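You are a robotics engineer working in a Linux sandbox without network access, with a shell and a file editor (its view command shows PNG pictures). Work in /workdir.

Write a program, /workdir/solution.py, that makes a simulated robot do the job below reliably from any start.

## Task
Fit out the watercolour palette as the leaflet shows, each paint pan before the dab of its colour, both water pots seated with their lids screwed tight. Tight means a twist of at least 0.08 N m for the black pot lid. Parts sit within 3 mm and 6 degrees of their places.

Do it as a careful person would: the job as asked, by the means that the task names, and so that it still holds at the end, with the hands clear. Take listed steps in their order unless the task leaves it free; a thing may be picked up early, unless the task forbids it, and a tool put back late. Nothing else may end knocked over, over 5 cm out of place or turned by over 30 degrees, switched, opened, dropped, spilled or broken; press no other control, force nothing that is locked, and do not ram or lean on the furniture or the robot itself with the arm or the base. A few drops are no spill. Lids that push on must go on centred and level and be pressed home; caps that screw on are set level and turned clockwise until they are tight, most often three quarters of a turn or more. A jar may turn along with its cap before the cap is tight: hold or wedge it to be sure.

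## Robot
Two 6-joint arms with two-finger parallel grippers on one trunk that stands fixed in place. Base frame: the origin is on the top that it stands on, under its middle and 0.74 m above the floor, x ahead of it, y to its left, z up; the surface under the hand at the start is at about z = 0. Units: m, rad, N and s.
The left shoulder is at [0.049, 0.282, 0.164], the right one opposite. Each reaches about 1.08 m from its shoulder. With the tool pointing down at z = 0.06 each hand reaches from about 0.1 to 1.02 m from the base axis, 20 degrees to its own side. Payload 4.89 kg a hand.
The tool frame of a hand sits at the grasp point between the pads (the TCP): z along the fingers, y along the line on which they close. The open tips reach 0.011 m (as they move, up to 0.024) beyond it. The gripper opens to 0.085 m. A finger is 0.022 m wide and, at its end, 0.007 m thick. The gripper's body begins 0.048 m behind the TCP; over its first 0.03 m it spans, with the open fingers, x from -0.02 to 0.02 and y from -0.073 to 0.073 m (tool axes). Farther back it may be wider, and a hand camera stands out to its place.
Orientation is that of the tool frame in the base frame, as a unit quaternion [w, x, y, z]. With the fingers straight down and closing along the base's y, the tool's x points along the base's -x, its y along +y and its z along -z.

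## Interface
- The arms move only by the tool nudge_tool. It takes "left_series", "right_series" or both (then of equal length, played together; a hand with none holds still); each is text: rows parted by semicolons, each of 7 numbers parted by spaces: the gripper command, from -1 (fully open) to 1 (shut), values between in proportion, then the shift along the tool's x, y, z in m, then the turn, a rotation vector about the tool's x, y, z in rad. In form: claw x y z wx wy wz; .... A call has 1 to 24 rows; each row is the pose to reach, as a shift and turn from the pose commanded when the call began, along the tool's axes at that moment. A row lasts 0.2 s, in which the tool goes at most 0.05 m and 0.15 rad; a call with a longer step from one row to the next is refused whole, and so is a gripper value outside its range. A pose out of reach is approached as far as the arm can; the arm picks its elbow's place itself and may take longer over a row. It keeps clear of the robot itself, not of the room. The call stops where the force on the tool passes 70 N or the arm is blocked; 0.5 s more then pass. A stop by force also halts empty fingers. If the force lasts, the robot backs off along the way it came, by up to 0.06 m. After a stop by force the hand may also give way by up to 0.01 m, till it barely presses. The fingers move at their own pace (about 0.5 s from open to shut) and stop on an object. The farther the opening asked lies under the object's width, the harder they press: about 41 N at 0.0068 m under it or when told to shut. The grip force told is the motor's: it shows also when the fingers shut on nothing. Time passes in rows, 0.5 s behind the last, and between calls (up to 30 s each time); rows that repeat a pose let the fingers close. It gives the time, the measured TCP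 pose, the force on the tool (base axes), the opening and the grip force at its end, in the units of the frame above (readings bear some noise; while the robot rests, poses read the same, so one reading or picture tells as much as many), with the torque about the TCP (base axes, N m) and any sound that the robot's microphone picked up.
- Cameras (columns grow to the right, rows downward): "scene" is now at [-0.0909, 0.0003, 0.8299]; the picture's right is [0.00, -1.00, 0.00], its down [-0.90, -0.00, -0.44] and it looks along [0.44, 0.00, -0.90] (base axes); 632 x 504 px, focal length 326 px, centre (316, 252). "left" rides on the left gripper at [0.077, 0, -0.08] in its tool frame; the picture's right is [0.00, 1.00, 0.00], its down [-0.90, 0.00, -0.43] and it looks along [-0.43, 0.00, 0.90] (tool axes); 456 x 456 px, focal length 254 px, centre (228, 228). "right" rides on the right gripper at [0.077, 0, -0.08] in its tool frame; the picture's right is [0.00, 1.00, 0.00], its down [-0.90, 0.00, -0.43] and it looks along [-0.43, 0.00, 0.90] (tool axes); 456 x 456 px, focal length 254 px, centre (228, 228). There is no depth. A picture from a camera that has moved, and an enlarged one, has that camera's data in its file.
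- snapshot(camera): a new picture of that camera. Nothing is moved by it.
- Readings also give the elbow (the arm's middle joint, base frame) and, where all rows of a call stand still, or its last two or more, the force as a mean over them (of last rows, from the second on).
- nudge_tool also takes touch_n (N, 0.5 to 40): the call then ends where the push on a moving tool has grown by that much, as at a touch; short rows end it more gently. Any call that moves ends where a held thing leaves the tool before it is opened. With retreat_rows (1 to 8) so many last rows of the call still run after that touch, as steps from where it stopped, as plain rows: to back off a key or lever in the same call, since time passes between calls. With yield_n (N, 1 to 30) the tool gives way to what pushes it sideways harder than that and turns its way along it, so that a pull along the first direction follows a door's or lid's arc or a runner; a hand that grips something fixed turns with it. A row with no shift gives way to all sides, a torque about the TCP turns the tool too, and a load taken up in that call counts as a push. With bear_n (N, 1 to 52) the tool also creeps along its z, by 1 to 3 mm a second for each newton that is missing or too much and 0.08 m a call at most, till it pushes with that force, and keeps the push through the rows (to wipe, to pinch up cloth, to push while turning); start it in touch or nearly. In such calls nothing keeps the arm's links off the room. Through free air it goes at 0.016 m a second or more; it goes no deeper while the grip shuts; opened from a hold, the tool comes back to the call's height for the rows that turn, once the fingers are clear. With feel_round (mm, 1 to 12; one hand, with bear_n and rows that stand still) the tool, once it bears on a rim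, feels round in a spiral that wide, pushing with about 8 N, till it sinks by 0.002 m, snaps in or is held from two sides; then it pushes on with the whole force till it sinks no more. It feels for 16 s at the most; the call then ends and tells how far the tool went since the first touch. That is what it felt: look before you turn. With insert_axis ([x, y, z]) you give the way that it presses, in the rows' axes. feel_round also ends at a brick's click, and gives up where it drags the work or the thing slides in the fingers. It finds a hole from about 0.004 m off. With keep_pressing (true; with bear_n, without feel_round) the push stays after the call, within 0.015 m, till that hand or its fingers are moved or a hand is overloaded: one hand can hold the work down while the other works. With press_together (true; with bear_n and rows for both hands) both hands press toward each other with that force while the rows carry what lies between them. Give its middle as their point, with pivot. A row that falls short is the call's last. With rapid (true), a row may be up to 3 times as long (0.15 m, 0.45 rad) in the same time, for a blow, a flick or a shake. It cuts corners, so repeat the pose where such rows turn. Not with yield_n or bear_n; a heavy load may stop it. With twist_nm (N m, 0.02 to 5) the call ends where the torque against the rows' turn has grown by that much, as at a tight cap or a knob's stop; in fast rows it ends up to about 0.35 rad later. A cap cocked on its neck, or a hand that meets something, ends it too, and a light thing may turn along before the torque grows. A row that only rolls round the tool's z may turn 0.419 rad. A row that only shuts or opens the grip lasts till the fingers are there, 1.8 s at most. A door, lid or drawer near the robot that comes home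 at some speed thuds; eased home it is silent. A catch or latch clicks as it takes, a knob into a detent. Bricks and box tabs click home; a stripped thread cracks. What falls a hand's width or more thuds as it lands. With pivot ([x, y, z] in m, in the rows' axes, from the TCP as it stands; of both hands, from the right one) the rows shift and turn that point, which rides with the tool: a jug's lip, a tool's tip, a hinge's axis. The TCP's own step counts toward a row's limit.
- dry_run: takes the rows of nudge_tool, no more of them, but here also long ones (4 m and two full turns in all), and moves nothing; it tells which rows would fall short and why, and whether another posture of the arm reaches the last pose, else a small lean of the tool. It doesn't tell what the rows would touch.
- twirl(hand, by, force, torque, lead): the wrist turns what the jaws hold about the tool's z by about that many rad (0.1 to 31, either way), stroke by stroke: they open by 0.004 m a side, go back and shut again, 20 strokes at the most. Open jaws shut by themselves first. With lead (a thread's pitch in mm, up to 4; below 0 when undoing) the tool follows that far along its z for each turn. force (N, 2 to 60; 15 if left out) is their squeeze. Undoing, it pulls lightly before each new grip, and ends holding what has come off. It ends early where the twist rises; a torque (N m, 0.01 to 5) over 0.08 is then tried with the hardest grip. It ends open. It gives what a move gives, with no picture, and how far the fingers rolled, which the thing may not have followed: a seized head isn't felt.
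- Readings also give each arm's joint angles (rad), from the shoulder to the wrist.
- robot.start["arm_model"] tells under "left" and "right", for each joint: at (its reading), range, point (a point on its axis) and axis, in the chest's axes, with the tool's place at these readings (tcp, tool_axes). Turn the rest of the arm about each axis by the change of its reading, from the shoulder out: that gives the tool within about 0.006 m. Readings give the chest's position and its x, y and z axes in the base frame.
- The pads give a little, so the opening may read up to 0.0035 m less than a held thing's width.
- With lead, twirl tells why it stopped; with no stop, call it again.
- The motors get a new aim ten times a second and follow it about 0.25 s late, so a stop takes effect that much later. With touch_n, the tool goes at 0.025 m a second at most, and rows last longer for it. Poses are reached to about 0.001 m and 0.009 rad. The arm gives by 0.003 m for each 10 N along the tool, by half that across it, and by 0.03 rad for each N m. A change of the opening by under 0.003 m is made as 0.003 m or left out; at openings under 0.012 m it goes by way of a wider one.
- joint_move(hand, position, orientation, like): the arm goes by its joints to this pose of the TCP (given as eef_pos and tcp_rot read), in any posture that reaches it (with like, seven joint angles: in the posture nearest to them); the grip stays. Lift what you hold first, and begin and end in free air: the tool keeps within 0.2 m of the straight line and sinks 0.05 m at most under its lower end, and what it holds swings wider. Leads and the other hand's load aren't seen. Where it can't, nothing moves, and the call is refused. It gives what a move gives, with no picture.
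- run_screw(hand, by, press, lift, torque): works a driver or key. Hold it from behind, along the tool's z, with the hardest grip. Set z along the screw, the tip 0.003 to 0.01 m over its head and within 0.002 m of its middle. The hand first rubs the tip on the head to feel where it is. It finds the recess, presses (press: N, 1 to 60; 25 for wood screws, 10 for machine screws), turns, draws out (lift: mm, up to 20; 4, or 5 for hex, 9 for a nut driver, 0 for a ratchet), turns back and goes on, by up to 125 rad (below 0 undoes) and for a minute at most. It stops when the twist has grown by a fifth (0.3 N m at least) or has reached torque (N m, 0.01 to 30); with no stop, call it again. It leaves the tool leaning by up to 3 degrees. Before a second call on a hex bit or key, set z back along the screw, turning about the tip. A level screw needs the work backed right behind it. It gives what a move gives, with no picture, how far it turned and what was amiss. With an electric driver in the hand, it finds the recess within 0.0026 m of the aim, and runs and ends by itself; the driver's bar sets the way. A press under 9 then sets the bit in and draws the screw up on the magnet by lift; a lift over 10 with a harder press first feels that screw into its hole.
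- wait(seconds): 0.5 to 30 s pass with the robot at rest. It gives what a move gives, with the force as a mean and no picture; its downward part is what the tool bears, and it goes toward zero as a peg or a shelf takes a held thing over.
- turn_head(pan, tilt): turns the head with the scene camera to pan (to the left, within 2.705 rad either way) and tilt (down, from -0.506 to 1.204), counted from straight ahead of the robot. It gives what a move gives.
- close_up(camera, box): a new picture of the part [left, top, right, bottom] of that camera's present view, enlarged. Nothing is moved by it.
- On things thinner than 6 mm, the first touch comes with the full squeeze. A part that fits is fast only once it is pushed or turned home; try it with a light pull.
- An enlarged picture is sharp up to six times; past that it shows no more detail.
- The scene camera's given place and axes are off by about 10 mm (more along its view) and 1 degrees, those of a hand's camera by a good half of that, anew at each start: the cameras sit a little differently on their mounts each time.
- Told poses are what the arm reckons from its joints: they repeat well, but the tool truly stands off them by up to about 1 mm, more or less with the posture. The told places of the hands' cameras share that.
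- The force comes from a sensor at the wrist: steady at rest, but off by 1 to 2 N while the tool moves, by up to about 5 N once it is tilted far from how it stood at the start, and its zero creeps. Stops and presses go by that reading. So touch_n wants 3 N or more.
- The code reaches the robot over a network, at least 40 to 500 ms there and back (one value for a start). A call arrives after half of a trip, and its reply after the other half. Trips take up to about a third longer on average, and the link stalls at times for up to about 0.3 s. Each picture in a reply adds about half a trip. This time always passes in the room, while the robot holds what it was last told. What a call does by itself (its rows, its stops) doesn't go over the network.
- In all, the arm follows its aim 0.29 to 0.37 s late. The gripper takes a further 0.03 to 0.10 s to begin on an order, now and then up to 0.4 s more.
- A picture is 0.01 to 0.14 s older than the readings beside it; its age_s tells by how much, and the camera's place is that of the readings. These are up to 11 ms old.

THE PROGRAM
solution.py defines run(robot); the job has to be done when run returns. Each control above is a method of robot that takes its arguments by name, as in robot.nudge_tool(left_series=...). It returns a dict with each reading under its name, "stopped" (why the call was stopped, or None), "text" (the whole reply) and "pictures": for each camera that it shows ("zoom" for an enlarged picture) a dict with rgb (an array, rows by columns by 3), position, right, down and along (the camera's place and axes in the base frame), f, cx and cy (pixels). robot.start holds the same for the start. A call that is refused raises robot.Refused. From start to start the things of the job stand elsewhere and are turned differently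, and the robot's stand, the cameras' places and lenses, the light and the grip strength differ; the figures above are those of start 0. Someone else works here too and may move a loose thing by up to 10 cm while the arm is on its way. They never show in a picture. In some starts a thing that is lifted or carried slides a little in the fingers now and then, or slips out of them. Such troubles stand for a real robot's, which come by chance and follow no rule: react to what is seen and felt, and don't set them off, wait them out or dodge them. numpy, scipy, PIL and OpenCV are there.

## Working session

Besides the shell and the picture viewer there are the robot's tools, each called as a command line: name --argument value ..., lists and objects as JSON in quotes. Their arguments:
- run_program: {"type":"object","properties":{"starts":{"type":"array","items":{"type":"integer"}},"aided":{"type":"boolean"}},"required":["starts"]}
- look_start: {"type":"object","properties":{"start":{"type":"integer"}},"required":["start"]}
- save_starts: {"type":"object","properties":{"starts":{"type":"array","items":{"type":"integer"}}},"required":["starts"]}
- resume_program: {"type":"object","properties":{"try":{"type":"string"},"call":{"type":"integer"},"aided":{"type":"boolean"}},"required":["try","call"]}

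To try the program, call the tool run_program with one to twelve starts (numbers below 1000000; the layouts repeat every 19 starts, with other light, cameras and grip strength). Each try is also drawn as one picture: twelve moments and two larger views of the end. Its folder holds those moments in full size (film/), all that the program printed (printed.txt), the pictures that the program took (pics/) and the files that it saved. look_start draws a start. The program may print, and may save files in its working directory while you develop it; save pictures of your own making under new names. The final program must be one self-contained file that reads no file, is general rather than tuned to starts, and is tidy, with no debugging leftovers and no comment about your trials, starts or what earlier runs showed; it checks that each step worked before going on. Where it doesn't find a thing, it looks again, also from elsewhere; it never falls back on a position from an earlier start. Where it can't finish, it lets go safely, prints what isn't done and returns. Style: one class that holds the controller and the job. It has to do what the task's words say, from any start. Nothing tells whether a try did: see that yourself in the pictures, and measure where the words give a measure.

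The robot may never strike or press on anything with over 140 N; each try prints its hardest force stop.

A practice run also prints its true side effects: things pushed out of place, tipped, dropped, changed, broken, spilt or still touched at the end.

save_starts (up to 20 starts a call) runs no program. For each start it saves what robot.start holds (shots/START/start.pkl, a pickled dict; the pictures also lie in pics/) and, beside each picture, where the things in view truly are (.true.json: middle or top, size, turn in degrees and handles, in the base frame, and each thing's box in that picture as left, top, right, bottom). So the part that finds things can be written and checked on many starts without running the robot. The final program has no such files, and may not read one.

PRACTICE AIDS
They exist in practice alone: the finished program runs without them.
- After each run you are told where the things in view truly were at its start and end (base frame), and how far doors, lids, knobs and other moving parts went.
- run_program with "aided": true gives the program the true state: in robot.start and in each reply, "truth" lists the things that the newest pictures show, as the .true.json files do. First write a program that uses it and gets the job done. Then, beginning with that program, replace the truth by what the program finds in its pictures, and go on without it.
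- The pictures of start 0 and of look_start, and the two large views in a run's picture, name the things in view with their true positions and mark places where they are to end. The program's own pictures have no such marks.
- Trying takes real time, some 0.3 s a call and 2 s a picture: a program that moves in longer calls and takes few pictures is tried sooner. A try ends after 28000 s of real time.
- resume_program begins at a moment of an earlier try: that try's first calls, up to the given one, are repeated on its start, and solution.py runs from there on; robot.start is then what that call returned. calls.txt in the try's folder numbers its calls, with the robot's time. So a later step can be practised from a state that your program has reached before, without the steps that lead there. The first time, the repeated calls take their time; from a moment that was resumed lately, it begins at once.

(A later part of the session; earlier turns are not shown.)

```bash
cd /workdir && cat src/40_detect.py src/45_stock.py
```

```text
    # ------------------------------------------------------------ finding the parts

    def over_palette(self, points):
        return (np.abs(carry(inverse(self.palette), points)[..., :2]) < np.array(PALETTE_SIZE) / 2).all(-1)

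    def showing(self, kind, pose):
        """A part's model but for the edges that are sunk in the palette."""
        points = carry(pose, self.models[kind][:, :3])
        return self.models[kind][(points[:, 2] > PALETTE_TOP - 0.002) | ~self.over_palette(points)]

    @staticmethod
    def aligned(kind, pose, reference):
        """Among the poses of a part that look the same, the one that is turned least from the reference."""
        if kind in ("pan", "pot"):
            spins = [pose @ frame(NONE, turn(quarters * np.pi / 2 * Z)) for quarters in range(0, 4, 2 if kind == "pan" else 1)]
            return min(spins, key=lambda spin: gap(spin, reference)[1])
        axis = 0 if kind == "brush" else 2
        return frame(pose[:3, 3], turn(swing(reference[:3, axis], pose[:3, axis])) @ reference[:3, :3])

    def near(self, kind, pose, place, leeway=1.0):
        """Whether a part at a pose counts as sitting in a place. Nothing guides a brush lengthwise, so it is held to less."""
        distance, angle = gap(self.aligned(kind, pose, place), place)
        tilt = angle_between(pose[:3, 2], Z) if kind in POCKETED else 0
        slide = abs((pose - place)[:3, 3] @ place[:3, 0]) if kind == "brush" else 0
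        return max(distance / SEAT_SHIFT, slide / SEAT_SLIDE, angle / SEAT_TURN, tilt / SEAT_TILT) < leeway

    def busy_spots(self, views, middle, radius):
        """The places around a point where the views show edges that run more ways than one."""
        xs, ys = middle[0] + span(radius, 0.002), middle[1] + span(radius, 0.002)
        points = grid(xs, ys, [0.02]).reshape(len(xs), len(ys), 3)
        total, seen = 0, 0
        for view in views:
            scale = view.focal / np.linalg.norm(middle - view.pose[:3, 3])
            field = self.edge_field(view, 0.0002 * scale)
            field = np.dstack([field, np.maximum(np.linalg.norm(field, axis=2) - 0.1, 0)])
            pixels = self.project(view, points)
            field = cv2.GaussianBlur(sample(cv2.GaussianBlur(field, (0, 0), 0.001 * scale), pixels), (0, 0), 6)
            clear = sample(view.clear, pixels)
            total, seen = total + clear * (field[..., 2] - 0.6 * np.linalg.norm(field[..., :2], axis=2)), seen + clear
        bustle = total / np.maximum(seen, 1)
        peaks = (bustle == cv2.dilate(bustle, np.ones((7, 7)))) & (bustle > 0.015)
        return points[peaks][np.argsort(-bustle[peaks])] * (1, 1, 0)

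    @staticmethod
    def attitudes(kind, upright):
        """Rotations that a part may be found in: upright, or else leaning, on its side or overturned."""
        def spins(degrees, step):
            return [turn(angle * Z) for angle in np.radians(np.arange(0, degrees, step))]

        if kind == "brush":
            return spins(360, 5) if upright else [spin @ turn(tilt * Y) for spin in spins(360, 6) for tilt in (-0.15, 0.15)]
        own = {"pan": spins(180, 15), "pot": spins(90, 15), "lid": [np.eye(3), turn(np.pi * X)], "dish": [np.eye(3)]}[kind]
        if upright:
            return own
        leaning = [turn(0.42 * spin[:, 0]) @ other for spin in spins(360, 45) for other in own]
        lying = [spin @ turn(np.pi / 2 * axis) for spin in spins(360, 15) for axis in ((X, Y) if kind == "pan" else (X,))]
        return leaning + lying + [turn(np.pi * X) @ other for other in own]

    def colour_at(self, view, points, normal):
        """The median colour of points on a face, or None where the view doesn't show it."""
        pixels = self.project(view, points)[None]
        seen = sample(view.clear, pixels)[0] > 0.99
        if seen.sum() < 0.3 * len(points) or unit(view.pose[:3, 3] - points.mean(0)) @ normal < 0.2:
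            return None
        return np.median(sample(view.image, pixels)[0][seen], axis=0) + 2

    def tints(self, views, pose, paint, white):
        """A paint's colour against the white beside it, from each view that shows both."""
        pairs = [[self.colour_at(view, carry(pose, points), pose[:3, 2]) for points in (paint, white)] for view in views]
        return [colour / reference for colour, reference in pairs if colour is not None and reference is not None]

    def pan_tints(self, pose, views):
        rim = edge_rectangle(0.0075 * Z, SIZE["pan"][:2] - 0.001, 0.002)[:, :3]
        return self.tints(views, pose, grid(span(0.006, 0.002), span(0.01, 0.002), [0.007]), rim)

    def paint_side_up(self, pose, views):
        """A pan's pose or that pose turned over, whichever has its top where the paint is."""
        return min(pose, pose @ TURNED_OVER, key=lambda side: np.min(self.pan_tints(side, views) or PALEST_PAINT))

    def hue(self, pose, views):
        """The shares of red, green and blue in the middle of a part, and its brightness against its surroundings."""
        colours, shades = [], []
        for view in views:
            ray = unit(view.pose[:3, 3] - pose[:3, 3])
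            colour = self.colour_at(view, carry(pose, grid(span(0.012, 0.002), span(0.002, 0.002), span(0.002, 0.002))), ray)
            around = self.colour_at(view, pose[:3, 3] + edge_oval(NONE, 0.035, 24)[:, :3], ray)
            if colour is not None and around is not None:
                colours.append(colour / colour.sum())
                shades.append(colour.sum() / around.sum())
        return (np.mean(colours, axis=0), min(shades)) if colours else (np.full(3, np.nan), np.nan)

    def borne_out(self, kind, pose, views):
        """The support for a part at a pose. A brush looks much the same end for end, so its ferrule must differ from its handle."""
        support = self.support(self.showing(kind, pose), pose, views, 0.0008)
        if kind == "brush":
            handle, ferrule = (self.hue(pose @ frame(along * X), views)[0] for along in (0, FERRULE))
            if np.linalg.norm(handle - ferrule) < 0.09:
                return 0 * support
        return support

    def judged(self, kind, pose, views):
        """A sighting: how much speaks for a part at a pose, and its colour where that matters."""
        support = self.borne_out(kind, pose, views)
        (red, green, blue), shade = self.hue(pose, views)
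        tints = self.pan_tints(pose, views) if kind == "pan" else []
        plausible = {"pan": not tints or np.min(tints) < PALEST_PAINT,
                     "brush": max(red, blue) > 0.42 and green < 0.33 and min(red, blue) < 0.27,
                     "pot": max(red, green, blue) < 0.41,
                     "dish": max(red, green, blue) < 0.43 and shade > 0.75,
                     "lid": max(red, green, blue) < 0.43 and shade < 0.85}[kind]
        likelihood = 0.85 if kind not in ("pan", "brush") and pose[2, 2] < -0.5 else 1
        agreement = support.sum() / max(len(support), 25)
        return SimpleNamespace(
            kind=kind, pose=pose, plausible=plausible, agreement=agreement, sure=agreement > 0.8, doubts=0,
            evidence=likelihood * (support - 0.45).sum() / len(self.models[kind]) / len(views),
            tints=tints if plausible and pose[2, 2] > 0.7 else [],
            colour=("red" if red > blue else "blue") if kind == "brush" else None)

    def best_guess(self, kind, spot, upright, views, ground):
        """The best sighting of a part that rests near a spot."""
        model, outline, reach = self.models[kind], self.outline(kind), np.clip(0.6 * SIZE[kind][0], 0.018, 0.036)
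        cells = self.cells(spot + grid(span(reach + 0.006, 0.006), span(reach + 0.006, 0.006), [0]))
        levels = [level for level in (0, MAT_TOP, PALETTE_TOP) if np.isclose(ground[cells[:, 0], cells[:, 1]], level, atol=0.002).any()]
        if kind == "brush":
            levels += [level + REST_FLOOR for level in levels]
        shifts = grid(span(reach, 0.003), span(reach, 0.003), levels or [0])
        poses = [frame(spot - (outline @ rotation[2]).min() * Z, rotation) for rotation in self.attitudes(kind, upright)]
        poses = self.search(model[::2], poses, shifts, views, 0.0012)[:2 if upright else 6]
        if kind == "brush":
            shifts = grid(span(0.05, 0.0015), span(0.003, 0.001), [0]) @ self.levelled(poses[0], 0)[:3, :3].T
            for end in (poses[0], poses[0] @ TURNED_OVER):
                yawed = [frame(end[:3, 3], turn(yaw * Z) @ end[:3, :3]) for yaw in span(0.06, 0.02)]
                poses.append(self.search(model, yawed, shifts, views, 0.0008)[0])
        leeway = [0.005, 0.005, 0.002, 0.1, 0.1, 0.2]
        poses = [self.fit(model, pose, views, (0.003, 0.002), leeway) for pose in poses]
        if kind == "pan":
            poses = [self.paint_side_up(pose, views) for pose in poses]
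        poses = [self.fit(self.showing(kind, pose), pose, views, (0.0015, 0.001), leeway) for pose in poses]
        if kind == "brush":
            poses = [self.aligned(kind, pose, self.levelled(pose, 0)) for pose in poses]
        return max((self.judged(kind, pose, views) for pose in poses), key=lambda sighting: (sighting.plausible, sighting.evidence))

    @staticmethod
    def distance_to(part, point):
        """How far a point lies from a part's core, seen from above."""
        core = max(SIZE[part.kind][0] - SIZE[part.kind][1], 0) / 2
        offset = (point - part.pose[:3, 3]) * (1, 1, 0)
        return np.linalg.norm((offset - part.pose[:3, 0] * np.clip(offset @ part.pose[:3, 0], -core, core))[:2])

    def overlap(self, first, second):
        room = 0.4 * (SIZE[first.kind][:2].min() + SIZE[second.kind][:2].min())
        return min(self.distance_to(first, second.pose[:3, 3]), self.distance_to(second, first.pose[:3, 3])) < room

    def find_parts(self, views, middle, radius, wanted):
        """Sightings of parts around a point, but for the known ones. Wanted counts them by kind."""
        ground, known, found, doubtful = self.height_map([]), self.parts, [], []

        def missing():
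            return [kind for kind, count in wanted.items() if sum(part.kind == kind for part in found) < count]

        def accept(sighting):
            if sighting.kind in missing() and not any(self.overlap(sighting, part) for part in known + found):
                found.append(sighting)

        for upright, tries in ((True, 40), (False, 24)):
            rest = self.without(views, known + found)
            for spot, kind in itertools.product(self.busy_spots(rest, middle, radius)[:tries], wanted):
                if kind in missing() and all(self.distance_to(part, spot) > 0.5 * SIZE[part.kind][1] for part in known + found):
                    sighting = self.best_guess(kind, spot, upright, rest, ground)
                    if not sighting.plausible or self.headroom(ground, sighting.pose, 0.6 * self.filling(kind))[0] < -0.009:
                        continue
                    if sighting.sure and sighting.evidence > (0.22 if upright else 0.16):
                        accept(sighting)
                    elif sighting.evidence > 0.11 and all(gap(sighting.pose, pose)[0] > 0.005 for pose in self.phantoms):
                        doubtful.append(sighting)
        for sighting in sorted(doubtful, key=lambda sighting: -sighting.evidence):
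            accept(sighting)
        return found

    # -------------------------------------------------------------- taking stock

    def look_around(self, hand, target, radius):
        """Views of the surroundings of a point from three sides, and from other sides each time."""
        height, views = 0.15 + 1.15 * radius, []
        region = target + edge_oval(NONE, radius, 24)[:, :3]
        spin = turn(0.7 * sum(np.linalg.norm(earlier - target) < 0.05 for earlier in self.surveyed) * Z)
        self.surveyed.append(target)
        for ahead, aside in ((-0.1, -0.42), (0.4, -0.05), (0.05, 0.3), (0.35, -0.4), (0.35, 0.3), (0.0, -0.7), (0.6, 0.0), (0.0, 0.0)):
            eye = target + height * spin @ (ahead, SIDE[hand] * aside, 1)
            if len(views) < 3 and self.go(hand, self.look_from(hand, eye, target), FULL_OPENING):
                self.settle(hand)
                views.append(self.hide_fingers(self.photo(hand, region, 2)))
        return views

    def missing(self):
        """How many parts of each kind there should be besides the ones known for sure."""
        counts = {kind: count - sum(part.kind == kind and part.sure for part in self.parts) for kind, count in self.stock.items()}
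        return {kind: count for kind, count in counts.items() if count > 0}

    def doubtful(self, kind):
        """The parts of a kind that have only been made out faintly, the likeliest first."""
        return sorted((part for part in self.parts if part.kind == kind and not part.sure), key=lambda part: -part.evidence)

    def slot_of(self, part):
        return next((slot for slot in self.slots if slot.part is part), None)

    def forget(self, part):
        self.parts = self.others(part)
        if self.slot_of(part):
            self.slot_of(part).part = None

    def covered(self, pot):
        return any(part.kind == "lid" and self.overlap(part, pot) for part in self.parts)

    def find_lid_on(self, slot, views):
        """Notes a lid that lies on the pot of a slot, straight or askew."""
        guesses = [self.landing_of(slot) @ frame(NONE, turn(0.2 * axis)) for axis in (NONE, X, -X, Y, -Y)]
        guesses = self.search(self.models["lid"], guesses, grid(span(0.008, 0.002), span(0.008, 0.002), span(0.004, 0.004)), views, 0.0012)
        poses = [self.fit(self.models["lid"], guess, views, (0.003, 0.002, 0.0015, 0.001), [0.005, 0.005, 0.003, 0.1, 0.1, 0.2])
                 for guess in (guesses[0], guesses[0] @ TURNED_OVER)]
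        sighting = max((self.judged("lid", pose, views) for pose in poses), key=lambda sighting: sighting.evidence)
        if sighting.sure and sighting.plausible:
            self.parts.append(sighting)

    def confirm(self, part, views):
        """Checks that a part is still where it was, and forgets it if it isn't."""
        slot = self.slot_of(part)
        if part.kind == "pot" and self.covered(part):
            return
        nearby = [other for other in self.others(part) if self.distance_to(other, part.pose[:3, 3]) < 0.1 and not self.overlap(part, other)]
        views, model = self.without(views, nearby), self.showing(part.kind, part.pose)
        pose = self.fit(model, part.pose, views, (0.002, 0.0015, 0.001), [0.005, 0.005, 0.002, 0.05, 0.05, 0.1])
        support = self.borne_out(part.kind, pose, views)
        if len(support) < 25:
            return
        if support.mean() < (0.4 if slot else 0.55):
            self.forget(part)
        elif not slot:
            part.pose = self.aligned(part.kind, pose, part.pose)
        elif support.mean() > 0.7 and not self.near(part.kind, pose, self.place_of(slot), 1.25):
            slot.part, part.pose = None, pose

    def take_stock(self, views, middle, radius, kinds):
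        """Brings the list of parts up to date around a point."""
        within = [part for part in self.parts if np.linalg.norm((part.pose[:3, 3] - middle)[:2]) < radius]
        for slot in self.slots:
            if "lid" in self.missing() and slot.base and any(part is slot.base.part and not self.covered(part) for part in within):
                self.find_lid_on(slot, views)
        for part in within:
            if part.sure:
                self.confirm(part, views)
            else:
                self.forget(part)
        wanted = {kind: count for kind, count in self.missing().items() if kind in kinds}
        for part in self.find_parts(views, middle, radius, wanted):
            self.parts.append(part)
            if part.kind == "brush" and not self.over_palette(part.pose[:3, 3]) and part.pose[2, 3] > MAT_TOP + 0.01:
                self.cradles.append(self.levelled(part.pose, MAT_TOP))
        self.parts = [part for part in self.parts if part.sure or part.kind in self.missing()]

    def survey_mat(self, hand, kinds):
        """Finds a mat more exactly, and the parts on and around it."""
        views = self.look_around(hand, self.mats[hand][:3, 3], 0.215)
        if len(views) < 2:
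            return
        mat, score = self.find_flat("mat", self.mats[hand][:3, 3], (0.05, 0.05), span(0.5, 0.035), views)[0]
        if score > 0.4:
            for view in views:
                view.pose = mat @ inverse(self.fit(self.models["mat"], mat, [view], (0.003, 0.002, 0.0015, 0.001), LEVEL)) @ view.pose
            self.mats[hand] = mat
        self.take_stock(views, self.mats[hand][:3, 3], 0.22, kinds)

    def survey(self, point, radius):
        """Takes stock around a point, with the hand on its side."""
        middle = point * (1, 1, 0) + MAT_TOP * Z
        hand = min(SIDE, key=lambda hand: 0.1 * self.parked[hand] - SIDE[hand] * (middle[1] - 0.03))
        views = self.look_around(hand, middle, radius)
        if len(views) > 1:
            self.follow_palette(hand, self.without(views, self.parts))
            self.take_stock(views, middle, radius, STOCK)

    def survey_about(self, part):
        """Takes stock as far around a part's last place as it may have been moved."""
        self.survey(part.pose[:3, 3], 0.115 + SIZE[part.kind][0] / 2)

    def search_table(self, kind):
        """Looks for the missing parts of a kind, at the likeliest places first. Failing that, makes do with faint sightings."""
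        looks = [partial(self.survey, part.pose[:3, 3], 0.06) for part in self.doubtful(kind)]
        looks += [partial(self.survey, self.surveyed[-1], 0.2)] + [partial(self.survey_mat, hand, STOCK) for hand in SIDE]
        looks += [partial(self.survey, spot, 0.2) for spot in (self.palette[:3, 3], *TABLE_SPOTS)]
        for look in looks:
            if kind in self.missing():
                look()
        for part in self.doubtful(kind):
            if kind in self.missing():
                part.sure = True
            else:
                self.forget(part)
        self.stock[kind] -= self.missing().get(kind, 0)
```

```bash
cd /workdir && cat src/50_plan.py src/70_job.py
```

```text
    # ----------------------------------------------------------------- planning

    def possible_grips(self, kind):
        """Ways to hold a part, in sets of equal width and firmness: tool poses in the part's frame, and their flaws."""
        half = SIZE[kind] / 2
        if kind == "pan":
            axes, core = [(Y, 0), (X, 0.4), (Z, 0.8)], grid(*(span(0.9 * extent, 0.0015) for extent in half))
        elif kind == "pot":
            axes, core = [(Y, 0), (X, 0)], grid(span(0.01, 0.002), span(0.01, 0.002), np.arange(-0.016, 0.007, 0.0015))
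        elif kind == "brush":
            axes, core = [(turn(roll * X) @ Y, 0) for roll in span(0.5, 0.25)], grid(span(0.008, 0.002), [0], span(0.004, 0.001))
        else:
            axes, core = [(turn(yaw * Z) @ Y, 0) for yaw in np.radians(range(0, 180, 15))], grid([0], [0], span(half[2], 0.0005))
            axes += [(Z, 1.0)] if kind == "lid" else []
        sets, asides = {}, (0, -0.005, 0.005, -0.0085, 0.0085, -0.012, 0.012) if kind == "pan" else (0, -0.005, 0.005)
        for (axis, flaw), way in itertools.product(axes, (1, -1)):
            width = 2 * half[1] if kind in ("lid", "dish", "brush") and axis[2] < 0.9 else 2 * half @ axis
            first = unit(np.cross(np.cross(Z, axis), axis)) if axis[2] < 0.9 else X
            for pitch in np.radians(range(-50, 51, 10) if kind == "brush" else range(-180, 180, 10)):
                approach = turn(pitch * axis) @ first
                rotation = np.c_[np.cross(way * axis, approach), way * axis, approach]
                local = core @ rotation
                for aside, depth in itertools.product(asides, GRIP_DEPTHS[kind]):
                    cover = np.mean((np.abs(local[:, 0] - aside) < 0.0095) & (local[:, 2] < depth))
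                    firm = cover > (0.3 if abs(aside) < 0.006 else 0.15) and depth > (0.003 if kind == "brush" else -0.002)
                    if cover > 0.03:
                        grip = frame(rotation @ (aside, 0, depth - self.tip_length(width)), rotation)
                        weakness = 2 * (1 - cover) + 20 * abs(aside) if firm else 0.2 / cover
                        sets.setdefault((round(width, 4), firm), []).append((grip, flaw + weakness))
        return [SimpleNamespace(width=width, firm=firm, poses=np.array([grip for grip, _ in grips]),
                                flaws=np.array([flaw for _, flaw in grips])) for (width, firm), grips in sets.items()]

    def surroundings(self, parts):
        """Height maps widened by the margins that the fingers and the hand need, and by ampler ones."""
        heights = self.height_map(parts)
        return [self.widened(heights, margin) for margin in (0.002, 0.004, 0.010)]

    def hardship(self, hand, tools, width, surroundings):
        """For each tool pose, how awkward it is to hold something of a width there; infinite where it can't be done."""
        tight, medium, ample = surroundings
        cost = np.full(len(tools), np.inf)
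        lean = np.arccos(np.clip(-tools[:, 2, 2], -1, 1))
        raised = tools.copy()
        raised[:, 2, 3] += HOVER
        index = np.flatnonzero((lean < 1.2) & self.posture(hand, tools).fine & self.posture(hand, raised).fine)
        fingers, body = (np.vstack(points) for points in zip(self.hand_points(width), self.hand_points(width + GRIP_PLAY)))
        for heights, points, least in ((tight, fingers, 0.0012), (medium, body, 0.003)):
            index = index[self.headroom(heights, tools[index], points) > least]
        if not len(index):
            return cost
        room = np.minimum(*(self.elbow_room(hand, poses[index], width + GRIP_PLAY) for poses in (tools, raised)))
        cost[index] = (lean[index] ** 2 + 0.02 * self.posture(hand, tools[index]).roll ** 2
                       + np.where(room > 0.003, 0.5 * (room < 0.012), np.inf)
                       + 0.6 * (self.headroom(medium, tools[index], fingers) < 0.0012)
                       + 0.5 * (self.headroom(ample, tools[index], body) < 0.008))
        return cost

    def shunned(self, hand, tools):
        """Which of the tool poses resemble one that the arm has failed to get to."""
        like = np.zeros(len(tools), bool)
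        for other, pose in self.failures:
            if other == hand:
                near = np.linalg.norm(tools[:, :3, 3] - pose[:3, 3], axis=1) < 0.02
                like |= near & ((tools[:, :3, :3] * pose[:3, :3]).sum((1, 2)) > 1 + 2 * np.cos(0.2))
        return like

    def takings(self, hand, kind, pose, surroundings, firm=True):
        """The firm or else the slight grips by which a hand can take a part at a pose, with their costs."""
        sets = []
        for grips in (grips for grips in self.grips[kind] if grips.firm == firm):
            tools = pose @ grips.poses
            costs = grips.flaws + 0.5 * self.hardship(hand, tools, grips.width, surroundings)
            usable = np.isfinite(costs) & ~self.shunned(hand, tools)
            sets.append(SimpleNamespace(width=grips.width, poses=grips.poses[usable], costs=costs[usable]))
        return sets

    def best_move(self, hand, takings, goals, surroundings, most_lean):
        """The best way to bring a part to one of the goals without changing the grip, or None."""
        best = None
        for grips, goal in itertools.product(takings, goals):
            tools = goal @ grips.poses
            index = np.flatnonzero((-tools[:, 2, 2] > np.cos(most_lean)) & (grips.costs < (best.cost if best else np.inf)))
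            index = index[~self.shunned(hand, tools[index])]
            costs = grips.costs[index] + self.hardship(hand, tools[index], grips.width, surroundings)
            if costs.min(initial=np.inf) < (best.cost if best else np.inf):
                best = SimpleNamespace(hand=hand, goal=goal, grip=grips.poses[index[costs.argmin()]], width=grips.width,
                                       cost=costs.min(), slot=None)
        return best

    def place_of(self, slot):
        """The pose that a part has when it sits in a slot."""
        return self.palette @ slot.place

    def landing_of(self, slot):
        """The pose in which a part is set into a slot: a lid rests higher until it is screwed down."""
        return shifted(self.place_of(slot), THREAD_TRAVEL * slot.loose * Z)

    def free_spots(self, part, near):
        """A few level places on or by the mats with room around them, the best first."""
        heights = self.height_map(self.others(part))
        room = 0.5 * np.linalg.norm(SIZE[part.kind][:2]) + 0.008
        level = self.widened(heights, room) + self.widened(-heights, room) < 0.001
        free = cv2.distanceTransform((heights < MAT_TOP + 0.001).astype(np.uint8), cv2.DIST_L2, 3) * MAP_CELL
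        spots = np.vstack([carry(mat, grid(span(0.18, 0.01), span(0.18, 0.01), [0])) for mat in self.mats.values()])
        rows, columns = self.cells(spots).T
        spots[:, 2] = heights[rows, columns]
        reach = np.min([np.linalg.norm((spots - ARM_BASE * (1, side, 1))[:, :2], axis=1) for side in SIDE.values()], axis=0)
        merit = np.minimum(free[rows, columns], 0.08) - 0.1 * np.linalg.norm(spots - near, axis=1) - np.maximum(0.3 - reach, 0)
        merit[~level[rows, columns] | (spots[:, 2] > MAT_TOP + 0.001)] = -np.inf
        chosen = []
        while len(chosen) < 5 and np.isfinite(merit.max()):
            chosen.append(spots[merit.argmax()])
            merit[np.linalg.norm(spots - chosen[-1], axis=1) < 0.07] = -np.inf
        return chosen

    def standing(self, kind, spot, rotation):
        """The pose of a part that touches the level of a spot."""
        return frame(spot - (self.outline(kind) @ rotation[2]).min() * Z, rotation)

    def come_to_rest(self, kind, pose):
        """The pose that a part takes when it is let go, upright if it leans only a little."""
        if pose[2, 2] < 0.7:
            return pose
        spot = np.r_[pose[:2, 3], carry(pose, self.outline(kind))[:, 2].min()]
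        return self.standing(kind, spot, turn(swing(pose[:3, 2], Z)) @ pose[:3, :3])

    def propped(self, lid, out):
        """Free poses in which a lid stands on its rim with its top against the side of the palette that faces one way."""
        heights = self.widened(self.height_map(self.others(lid)), 0.002)
        spots = out * (np.r_[PALETTE_SIZE, 0] / 2 + SIZE["lid"][2] / 2 + 0.002) + np.outer(span(0.08, 0.04), np.cross(Z, out))
        poses = [self.standing("lid", spot * (1, 1, 0), self.palette[:3, :3] @ turn(swing(Z, -out))) for spot in carry(self.palette, spots)]
        return [pose for pose in poses if self.headroom(heights, pose, self.filling("lid") * (1, 1, 0.3))[0] > -0.002]

    def stages(self, part, upness):
        """Sets of poses in which a part may be set down on its way to standing upright, the best first."""
        kind = part.kind
        tilts = [0, 0.3, 0.55] * int(upness > -0.7) + [np.pi / 2] * int(upness < 0.7 and kind != "lid") + [np.pi] * int(upness < -0.7)
        if kind == "lid" and upness < -0.7:
            yield from (self.propped(part, out) for out in (X, -X, Y, -Y))
        for tilt, spot in itertools.product(tilts, self.free_spots(part, part.pose[:3, 3])):
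            leans = [tilt * way * axis for way in (1, -1) for axis in ((X, Y) if kind == "pan" else (Y,))] if tilt else [NONE]
            yield [self.standing(kind, spot, turn(yaw * Z) @ turn(lean)) for yaw in np.radians(range(0, 360, 30)) for lean in leans]

    def plan(self, part, slot):
        """The next move that brings a part nearer its slot: into it, or to where it can be taken better."""
        kind, load = part.kind, self.load
        hands = ["left", "right"] if kind == "pan" else ["right", "left"]
        around = self.surroundings(self.others(part))
        at_slot = self.surroundings(self.others(part, slot.base and slot.base.part))
        count = {"pan": 2, "pot": 4, "brush": 1}.get(kind, 12)
        goals = [self.landing_of(slot) @ frame(NONE, turn(2 * np.pi * k / count * Z)) for k in range(count)]
        ready = part.pose[2, 2] > 0.7 and (kind != "pan" or part.tints) and not (load and load.setbacks > 2)

        def into_slot(hand, takings):
            return self.best_move(hand, takings, goals, at_slot, 0.7 if kind == "brush" else 0.45)

        def leads_on(hand, rest):
            takings = self.takings(hand, kind, rest, around)
            if rest[2, 2] > 0.7:
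                return into_slot(hand, takings)
            return any(self.best_move(hand, takings, stages, around, 1.15) for stages in self.stages(part, rest[2, 2]))

        for firm, hand in [(True, load.hand)] if load else itertools.product((True, False), hands):
            if load:
                takings = [SimpleNamespace(width=load.width, poses=load.grip[None], costs=np.zeros(1))]
            else:
                takings = self.takings(hand, kind, part.pose, around, firm)
            if not any(len(grips.costs) for grips in takings):
                continue
            move = ready and firm and into_slot(hand, takings)
            if move:
                move.slot = slot
                return move
            for stages in self.stages(part, part.pose[2, 2]):
                moves = [self.best_move(hand, takings, [stage], around, 1.15) for stage in stages]
                for move in sorted(filter(None, moves), key=lambda move: move.cost)[:3]:
                    if any(leads_on(other, self.come_to_rest(kind, move.goal)) for other in hands):
                        return move
        return None

    # ------------------------------------------------------------------ the job

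    @staticmethod
    def mismatch(part, slot):
        """How unlike a pan's paint and a dab are.

        Hue counts more than brightness, which sheen changes. The measure levels off, so that one misread colour displaces no others.
        """
        if not part.tints:
            return 1
        paint, dab = (tint / max(tint.max(), 1) for tint in (np.median(part.tints, axis=0), np.median(slot.tints, axis=0)))
        return np.log1p(np.sum((paint - dab - 0.67 * np.mean(paint - dab)) ** 2) / 0.02)

    def part_for(self, slot):
        """The loose part that belongs in a slot, or first of all a pan whose paint has yet to be seen."""
        loose = [part for part in self.parts if part.kind == slot.kind and part.colour == slot.colour and not self.slot_of(part)]
        if slot.kind != "pan" or not loose:
            return min(loose, key=lambda part: gap(part.pose, self.place_of(slot))[0], default=None)
        unseen = [part for part in loose if not part.tints]
        if unseen and slot is self.slots[0] and slot.tries < MOST_TRIES - 5:
            return unseen[0]
        empty = [other for other in self.slots if other.kind == "pan" and not other.part]
        costs = [[self.mismatch(part, other) for part in loose] for other in empty]
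        return next((loose[column] for row, column in zip(*linear_sum_assignment(costs)) if empty[row] is slot), None)

    def advance(self, slot):
        """Takes the next step toward filling a slot."""
        if slot.kind in self.missing():
            self.search_table(slot.kind)
        part = self.load.part if self.load else self.part_for(slot)
        if part is None:
            slot.tries = MOST_TRIES
            return
        if not self.load and self.near(part.kind, part.pose, self.landing_of(slot), 1.5 if part.kind == "lid" else 1):
            if not slot.loose or self.screw(part, slot):
                part.pose = self.aligned(part.kind, self.place_of(slot), part.pose)
                slot.part, slot.loose, self.failures = part, False, []
                return
        move = self.plan(part, slot)
        if move and (self.load or self.pick(part, move, slot)):
            self.put(move)
        elif not move and self.load:
            self.let_go()
        elif not move:
            self.failures = []
            slot.tries += 2
            self.survey_about(part)

    def next_slot(self):
        """The first slot in the leaflet's order that is still to be filled."""
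        return next((slot for slot in self.slots
                     if not slot.part and slot.tries < MOST_TRIES and (not slot.base or slot.base.part)), None)

    def fill_slots(self):
        """Works through the empty slots, with a limited number of tries for each."""
        self.stock = dict(STOCK)
        for slot in self.slots:
            slot.tries = 0
        while slot := self.next_slot():
            slot.tries += 1
            self.advance(slot)
            if self.load and (slot.tries >= MOST_TRIES or self.load.setbacks >= MOST_SETBACKS):
                self.let_go()

    def work(self):
        if not any(self.find_furnishings(pan, tilt) for pan, tilt in ((0, 1.1), (0.15, 1.0), (-0.15, 1.2))):
            self.slots = []
            return
        self.survey_mat("right", ("pot", "lid", "dish", "brush"))
        self.survey_mat("left", ("pan",))
        for _ in range(ROUNDS):
            self.fill_slots()
            self.survey(self.palette[:3, 3], 0.18)
            if all(slot.part for slot in self.slots):
                return

    def finish(self):
        """Takes the hands clear and tells how far the job got."""
        if self.load:
            self.let_go()
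        if not self.slots:
            print("Not done: the palette was not found.")
            return
        for hand in SIDE:
            if not self.parked[hand] and not self.park(hand):
                self.rise(hand)
        undone = [slot.name for slot in self.slots if not slot.part]
        print(f"Not done: {', '.join(undone)}." if undone else "The palette is fitted out.")


def run(robot):
    job = PaletteJob(robot)
    try:
        job.work()
    except robot.Refused as refusal:
        print(f"The robot refused a call: {refusal}")
    finally:
        job.finish()
```

```bash
cd /workdir && cat src/60_handle.py; cat dev/chk.py
```

```text
    # ----------------------------------------------------------------- handling

    @staticmethod
    def straight(start, end, step):
        """Rows along a short straight way."""
        turning = turn_vector(end[:3, :3] @ start[:3, :3].T)
        count = int(max(np.linalg.norm((end - start)[:3, 3]) / step, np.linalg.norm(turning) / 0.12)) + 1
        shares = np.arange(1, count + 1) / count
        return [frame(start[:3, 3] + share * (end - start)[:3, 3], turn(share * turning) @ start[:3, :3]) for share in shares]

    @staticmethod
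    def upward(tool):
        """The steepest way up that keeps between the fingers what is between them."""
        return unit(Z - tool[:3, 1] * tool[2, 1])

    def rise(self, hand):
        start = self.aim[hand]
        clear = shifted(start, 0.012 * self.upward(start))
        self.play(hand, self.straight(start, clear, 0.007) + self.straight(clear, shifted(start, HOVER * self.upward(start)), 0.018))

    def descend(self, hand, goal, up):
        """Goes over a pose and down to it, or to a touch. Returns how far short of the pose it ended."""
        above = shifted(goal, max((self.aim[hand] - goal)[:3, 3] @ up, 0) * up)
        self.play(hand, self.straight(self.aim[hand], above, 0.02) + self.straight(above, goal, 0.005), touch_n=5)
        return (self.measured(hand) - goal)[:3, 3] @ up

    def set_fingers(self, hand, opening):
        self.play(hand, [self.aim[hand]] * 2, max(opening, 0))

    def holds(self, hand, width):
        return width - 0.004 < self.reading[f"{hand}_gripper_width"] < width + 0.002

    def close_view(self, hand, kind, pose, margin):
        """An enlarged picture of a part and a margin around it."""
        return self.photo(hand, carry(pose, grid([-1, 1], [-1, 1], [-1, 1]) * (SIZE[kind] / 2 + margin)))

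    def look_again(self, hand, part):
        """Checks from close by that a part is about where it was, and notes where exactly."""
        self.settle(hand)
        kind, reach = part.kind, 0.012
        views, model = [self.hide_fingers(self.close_view(hand, kind, part.pose, reach))], self.showing(kind, part.pose)
        yaws = [0] if kind in ("lid", "dish") and part.pose[2, 2] > 0.99 else span(0.3, 0.1)
        guesses = [frame(part.pose[:3, 3], turn(yaw * Z) @ part.pose[:3, :3]) for yaw in yaws]
        guesses = self.search(model[::2], guesses, grid(span(reach, 0.0015), span(reach, 0.0015), [0]), views, 0.001)
        in_pocket = kind in POCKETED and self.over_palette(part.pose[:3, 3])
        leeway = [0.005, 0.005, 0.002, 0.15, 0.15, 0.2] if in_pocket else [0.005, 0.005, 0.0005, 0.015, 0.015, 0.2]
        guesses = [part.pose] + guesses[:2]
        if kind == "lid" and abs(part.pose[2, 2]) > 0.7:
            guesses += [guess @ TURNED_OVER for guess in guesses]
        if in_pocket and kind == "pan":
            guesses += [shifted(part.pose, 0.002 * Z) @ frame(NONE, turn(0.26 * axis)) for axis in (X, -X, Y, -Y)]
        poses = [self.fit(model, pose, views, (0.002, 0.002, 0.0015, 0.001, 0.0006), leeway) for pose in guesses]
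        best = max((self.judged(kind, pose, views) for pose in poses), key=lambda sighting: sighting.evidence)
        if best.agreement < (0.85 if in_pocket and kind == "pan" else 0.6) or best.evidence < 0.08:
            return False
        if kind == "pan" and best.pose[2, 2] > 0.7 and not part.tints + best.tints:
            return False
        part.pose = self.aligned(kind, best.pose, part.pose)
        part.tints += best.tints
        return True

    def pick(self, part, move, slot):
        """Takes a part for a slot as planned. Returns whether the hand holds it; if not, what is known of it is brought up to date."""
        hand, planned, known = move.hand, part.pose @ move.grip, bool(part.tints)
        if not self.go(hand, shifted(planned, HOVER * self.upward(planned)), move.width + GRIP_PLAY):
            self.failures.append((hand, planned))
            return False
        if not self.look_again(hand, part) and part.doubts < 2:
            part.doubts += 1
            self.survey_about(part)
            return False
        tool = part.pose @ move.grip
        if np.any(np.greater(gap(tool, planned), (0.004, 0.1))) or bool(part.tints) != known or self.part_for(slot) is not part:
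            return False
        if not self.in_reach(hand, [tool], move.width + GRIP_PLAY):
            self.failures.append((hand, tool))
            return False
        if self.descend(hand, tool, self.upward(tool)) < 0.003:
            self.set_fingers(hand, move.width - SQUEEZE)
            if self.holds(hand, move.width):
                self.load = SimpleNamespace(hand=hand, part=part, grip=move.grip, width=move.width, setbacks=0)
                self.rise(hand)
                return self.still_held()
            self.set_fingers(hand, move.width + GRIP_PLAY)
        self.rise(hand)
        self.failures.append((hand, tool))
        self.phantoms.append(part.pose)
        self.forget(part)
        self.survey_about(part)
        return False

    def still_held(self):
        """Whether the hand still holds its load. If it has slipped out, looks where it went."""
        load = self.load
        if self.holds(load.hand, load.width):
            return True
        self.settle(load.hand)
        if self.reading[f"{load.hand}_gripper_width"] > max(load.width - SQUEEZE, 0) + 0.003:
            self.let_go()
        else:
            load.part.pose, self.load = self.aim[load.hand] @ inverse(load.grip), None
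            self.forget(load.part)
            self.survey_about(load.part)
        return False

    def look_in_hand(self):
        """Measures how the held part sits between the fingers. Returns whether it could.

        One view tells little about distance, so a slide along the fingers is believed sooner than one across them.
        """
        load, kind = self.load, self.load.part.kind
        view = self.close_view(load.hand, kind, self.aim[load.hand] @ inverse(load.grip), 0.01)
        view.opening = load.width + 0.004
        views, model, axes = [self.hide_fingers(view)], self.models[kind], view.tool[:3, :3]
        expected = view.tool @ inverse(load.grip)
        pitched = [frame(expected[:3, 3], turn(pitch * axes[:, 1]) @ expected[:3, :3]) for pitch in span(0.48, 0.06)]
        poses, scores = [], []
        for sideways, handicap in ((0, 0), (0.01, 0.12)):
            shifts = grid(span(sideways, 0.001), [0], span(0.01, 0.001)) @ axes.T
            leeway = [0.0001 + 0.3 * sideways, 0.001, 0.002, 0.015, 0.08, 0.015]
            for guess in [expected] + self.search(model[::2], pitched, shifts, views, 0.0007)[:2]:
                poses.append(self.fit(model, guess, views, (0.0015, 0.001, 0.0006, 0.0004), leeway, axes))
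                scores.append(self.agreement(model, poses[-1], views, 0.0004) - handicap + 0.04 * (guess is expected))
        if max(scores) < 0.4:
            return False
        load.grip = inverse(self.aligned(kind, poses[np.argmax(scores)], expected)) @ view.tool
        return True

    def look_at_palette(self, hand):
        """Measures the palette's pose from where the hand stands. Returns whether it was about where it was thought."""
        view, parts = self.hide_fingers(self.photo(hand)), self.parts
        if self.load:
            parts = self.others(self.load.part) + [SimpleNamespace(kind=self.load.part.kind, pose=view.tool @ inverse(self.load.grip))]
        return self.follow_palette(hand, self.without([view], parts))

    def push_down(self, hand, **options):
        self.play(hand, [self.aim[hand]] * 5, bear_n=SEATING_PUSH, insert_axis=(-self.aim[hand][2, :3]).tolist(), **options)
        self.settle(hand)

    def press_in(self, hand, tool, rim):
        """Lowers the load to where it bears, and feels for its pocket if that is on the rim. Returns whether it got down to the pose."""
        if self.descend(hand, shifted(tool, 0.013 * Z), Z) > 0.003:
            return False
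        self.settle(hand)
        self.descend(hand, shifted(tool, -0.003 * Z), Z)
        if rim:
            self.push_down(hand)
            if (self.measured(hand) - tool)[2, 3] > rim:
                self.push_down(hand, feel_round=3)
        return (self.measured(hand) - tool)[2, 3] < (max(rim, 0.0025) if rim else REST_FLOOR / 2)

    def release(self):
        """Opens the fingers and takes the hand up. Returns the pose that the part was let go in."""
        hand, pose = self.load.hand, self.measured(self.load.hand) @ inverse(self.load.grip)
        self.load = None
        self.set_fingers(hand, self.reading[f"{hand}_gripper_width"] + GRIP_PLAY)
        self.rise(hand)
        return pose

    def put(self, move):
        """Brings the load to the goal of a move and checks how it sits. After a setback it is still held."""
        load, part, palette = self.load, self.load.part, self.palette
        hand, bottom = load.hand, carry(move.goal, self.outline(part.kind))[:, 2].min()
        there = self.go(hand, shifted(move.goal @ load.grip, max(TALLEST_PART + 0.008 - bottom, 0.022) * Z))
        if not self.still_held():
            return
        load.setbacks += 1
        if not there:
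            self.failures.append((hand, move.goal @ load.grip))
            return
        self.settle(hand)
        before = load.grip
        self.look_in_hand()
        if move.slot and not self.look_at_palette(hand):
            return
        if np.any(np.greater(gap(load.grip, before), (0.005, 0.12))) and load.setbacks < 3:
            return
        goal = self.palette @ inverse(palette) @ move.goal if move.slot else move.goal
        seated = self.press_in(hand, goal @ load.grip, move.slot and RIM_HEIGHT.get(part.kind))
        if not self.still_held():
            return
        if move.slot and not seated:
            self.rise(hand)
            return
        goal = shifted(goal, (self.release() - goal)[:3, 3] * (1, 1, 0))
        part.pose, part.doubts = goal if move.slot else self.come_to_rest(part.kind, goal), 0
        if not self.look_again(hand, part):
            self.forget(part)
            self.survey_about(part)
        elif move.slot:
            self.look_at_palette(hand)

    def let_go(self):
        """Sets the load down gently, at a free spot if the hand can get there."""
        hand, part = self.load.hand, self.load.part
        for spot in self.free_spots(part, self.aim[hand][:3, 3]):
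            if self.go(hand, frame(spot + 0.11 * Z, self.aim[hand][:3, :3])):
                break
        self.descend(hand, shifted(self.aim[hand], -self.aim[hand][2, 3] * Z), Z)
        self.failures.append((hand, self.aim[hand]))
        part.pose = self.release()
        self.forget(part)
        self.survey_about(part)

    # ----------------------------------------------------------------- the lids

    def plan_stroke(self, lid, slot):
        """A hand and the tool pose from which it can best turn a lid through one stroke, or None."""
        around, width = self.surroundings(self.others(lid, slot.base.part)), SIZE["lid"][0]
        position = np.r_[lid.pose[:2, 3], self.landing_of(slot)[2, 3] - GRIP_DEPTHS["lid"][0] + self.tip_length(width)]
        angles = np.arange(0, STROKE + LAST_STEP * LAST_STEPS + 0.2, 0.2)
        for hand in sorted(SIDE, key=self.parked.get):
            starts = [frame(position, turn(yaw * Z) @ DOWN) for yaw in np.radians(range(0, 360, 20))]
            strokes = [np.array([self.rolled(start, angle) for angle in angles]) for start in starts]
            costs = [self.hardship(hand, stroke, width, around).sum() for stroke in strokes]
            for best in np.argsort(costs)[:6]:
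                if np.isfinite(costs[best]) and self.go(hand, shifted(starts[best], HOVER * Z), width + GRIP_PLAY):
                    if self.in_reach(hand, strokes[best], width):
                        return hand, starts[best]
        return None

    @staticmethod
    def rolled(tool, angle):
        return tool @ frame(NONE, turn(angle * Z))

    def tighten(self, hand, zero):
        """Turns on in small steps while the twist rises. Returns whether it rose far enough."""
        for step in range(LAST_STEPS):
            self.play(hand, [self.rolled(self.aim[hand], LAST_STEP)] * 2)
            twist = self.reading[f"{hand}_ft_torque"][2] - zero
            if twist > TIGHT_TWIST:
                return True
            if step > 2 and twist < 0.035:
                break
        return False

    def screw(self, lid, slot):
        """Screws down a lid that rests on its pot. Returns whether it is down and tight; if not, it is left loose."""
        found = self.plan_stroke(lid, slot)
        if not found:
            return False
        (hand, start), width = found, SIZE["lid"][0]
        self.settle(hand)
        first, tight = start[2, 3], False
        for _ in range(int(1.6 * THREAD_TRAVEL / THREAD_PITCH * 2 * np.pi / STROKE) + 1):
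            if self.descend(hand, start, Z) > 0.003:
                break
            zero = self.reading[f"{hand}_ft_torque"][2]
            self.set_fingers(hand, width - SQUEEZE)
            if not self.holds(hand, width):
                break
            level = self.measured(hand)[2, 3]
            rows = [self.rolled(self.aim[hand], angle) for angle in np.arange(1, STROKE / STROKE_ROW + 1) * STROKE_ROW]
            stopped = self.play(hand, rows, bear_n=4, twist_nm=0.05)
            self.aim[hand] = self.measured(hand)
            if stopped or self.reading[f"{hand}_ft_torque"][2] - zero > 0.05:
                tight = self.tighten(hand, zero)
            start = shifted(start, (self.measured(hand)[2, 3] - level) * Z)
            if tight:
                break
            self.set_fingers(hand, width + GRIP_PLAY)
            self.play(hand, self.straight(self.measured(hand), shifted(start, 0.001 * Z), 0.01))
            self.settle(hand)
        done = tight and first - start[2, 3] > THREAD_TRAVEL - 0.002
        if not done and (tight or first - start[2, 3] > 0.001):
            self.unscrew(hand)
        self.set_fingers(hand, width + GRIP_PLAY)
        self.rise(hand)
        return done

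    def unscrew(self, hand):
        turns = THREAD_TRAVEL / THREAD_PITCH + 0.2
        self.reading.update(self.robot.twirl(hand=hand, by=-2 * np.pi * turns, force=20, lead=-1000 * THREAD_PITCH))
        self.aim[hand] = self.measured(hand)
# end-state check of dev runs: truth for pans and pots, refit in the last views for lids, brushes and dishes
exec(open('/workdir/dev/off.py').read())
import re
NAMES='yellow orange red pink purple blue teal green beige brown grey black'.split()
for run in sys.argv[1:]:
    run=run.replace('runs/',''); d,job,vs=dbg_views('runs/'+run); job.make_slots([])
    tr=[r['truth'] for _,_,r in d['log'] if isinstance(r,dict) and r.get('truth')]
    last={}
    for T in tr[-30:]:
        for t in T: last[t['name']]=t
    pal=last['studio palette']; P=frame(pal['centre'][:2]+[0.02],turn(np.radians(pal['yaw'])*Z)); p0=next(t for t in d['start']['truth'] if 'palette' in t['name'])
    e=[np.linalg.norm(np.array(last[n+' paint pan']['centre'])-(P@s.place)[:3,3])*1000 for n,s in zip(NAMES,job.slots)]
    tilt=max(last[n+' paint pan']['tilt'] for n in NAMES)
    views=[v for v in vs if v.tag=='stock'][-3:]; out=[]
    for s in job.slots[14:]:
        place=job.place_of(s); m=job.showing(s.kind,place)
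        q=job.fit(m,place,views,(0.003,0.002,0.0015,0.001),[0.005,0.005,0.003,0.1,0.1,0.1]); g=gap(job.aligned(s.kind,q,place),place)
        out.append(f"{s.kind[0]}{g[0]*1000:.1f}/{np.degrees(g[1]):.0f}"+('' if job.agreement(m,q,views,0.0008)>0.8 else '?')+('' if job.borne_out(s.kind,q,views).any() else ' REVERSED'))
    log=open(f'runs/{run}/log.txt').read()
    c={k:len(re.findall(k,log)) for k in ('FEEL','press FAILED','holds FAILED','again FAILED','go FAILED','screw FAILED','palette FAILED','held FAILED','NONE','STOP','SOUND')}
    print(run,f"pans {max(e):.1f} tilt {tilt} pal {np.linalg.norm(np.subtract(pal['centre'],p0['centre']))*1000:.0f}",' '.join(out),'maxtries',max(s.tries for s in d['slots']),{k.replace(' FAILED',''):v for k,v in c.items() if v})
```

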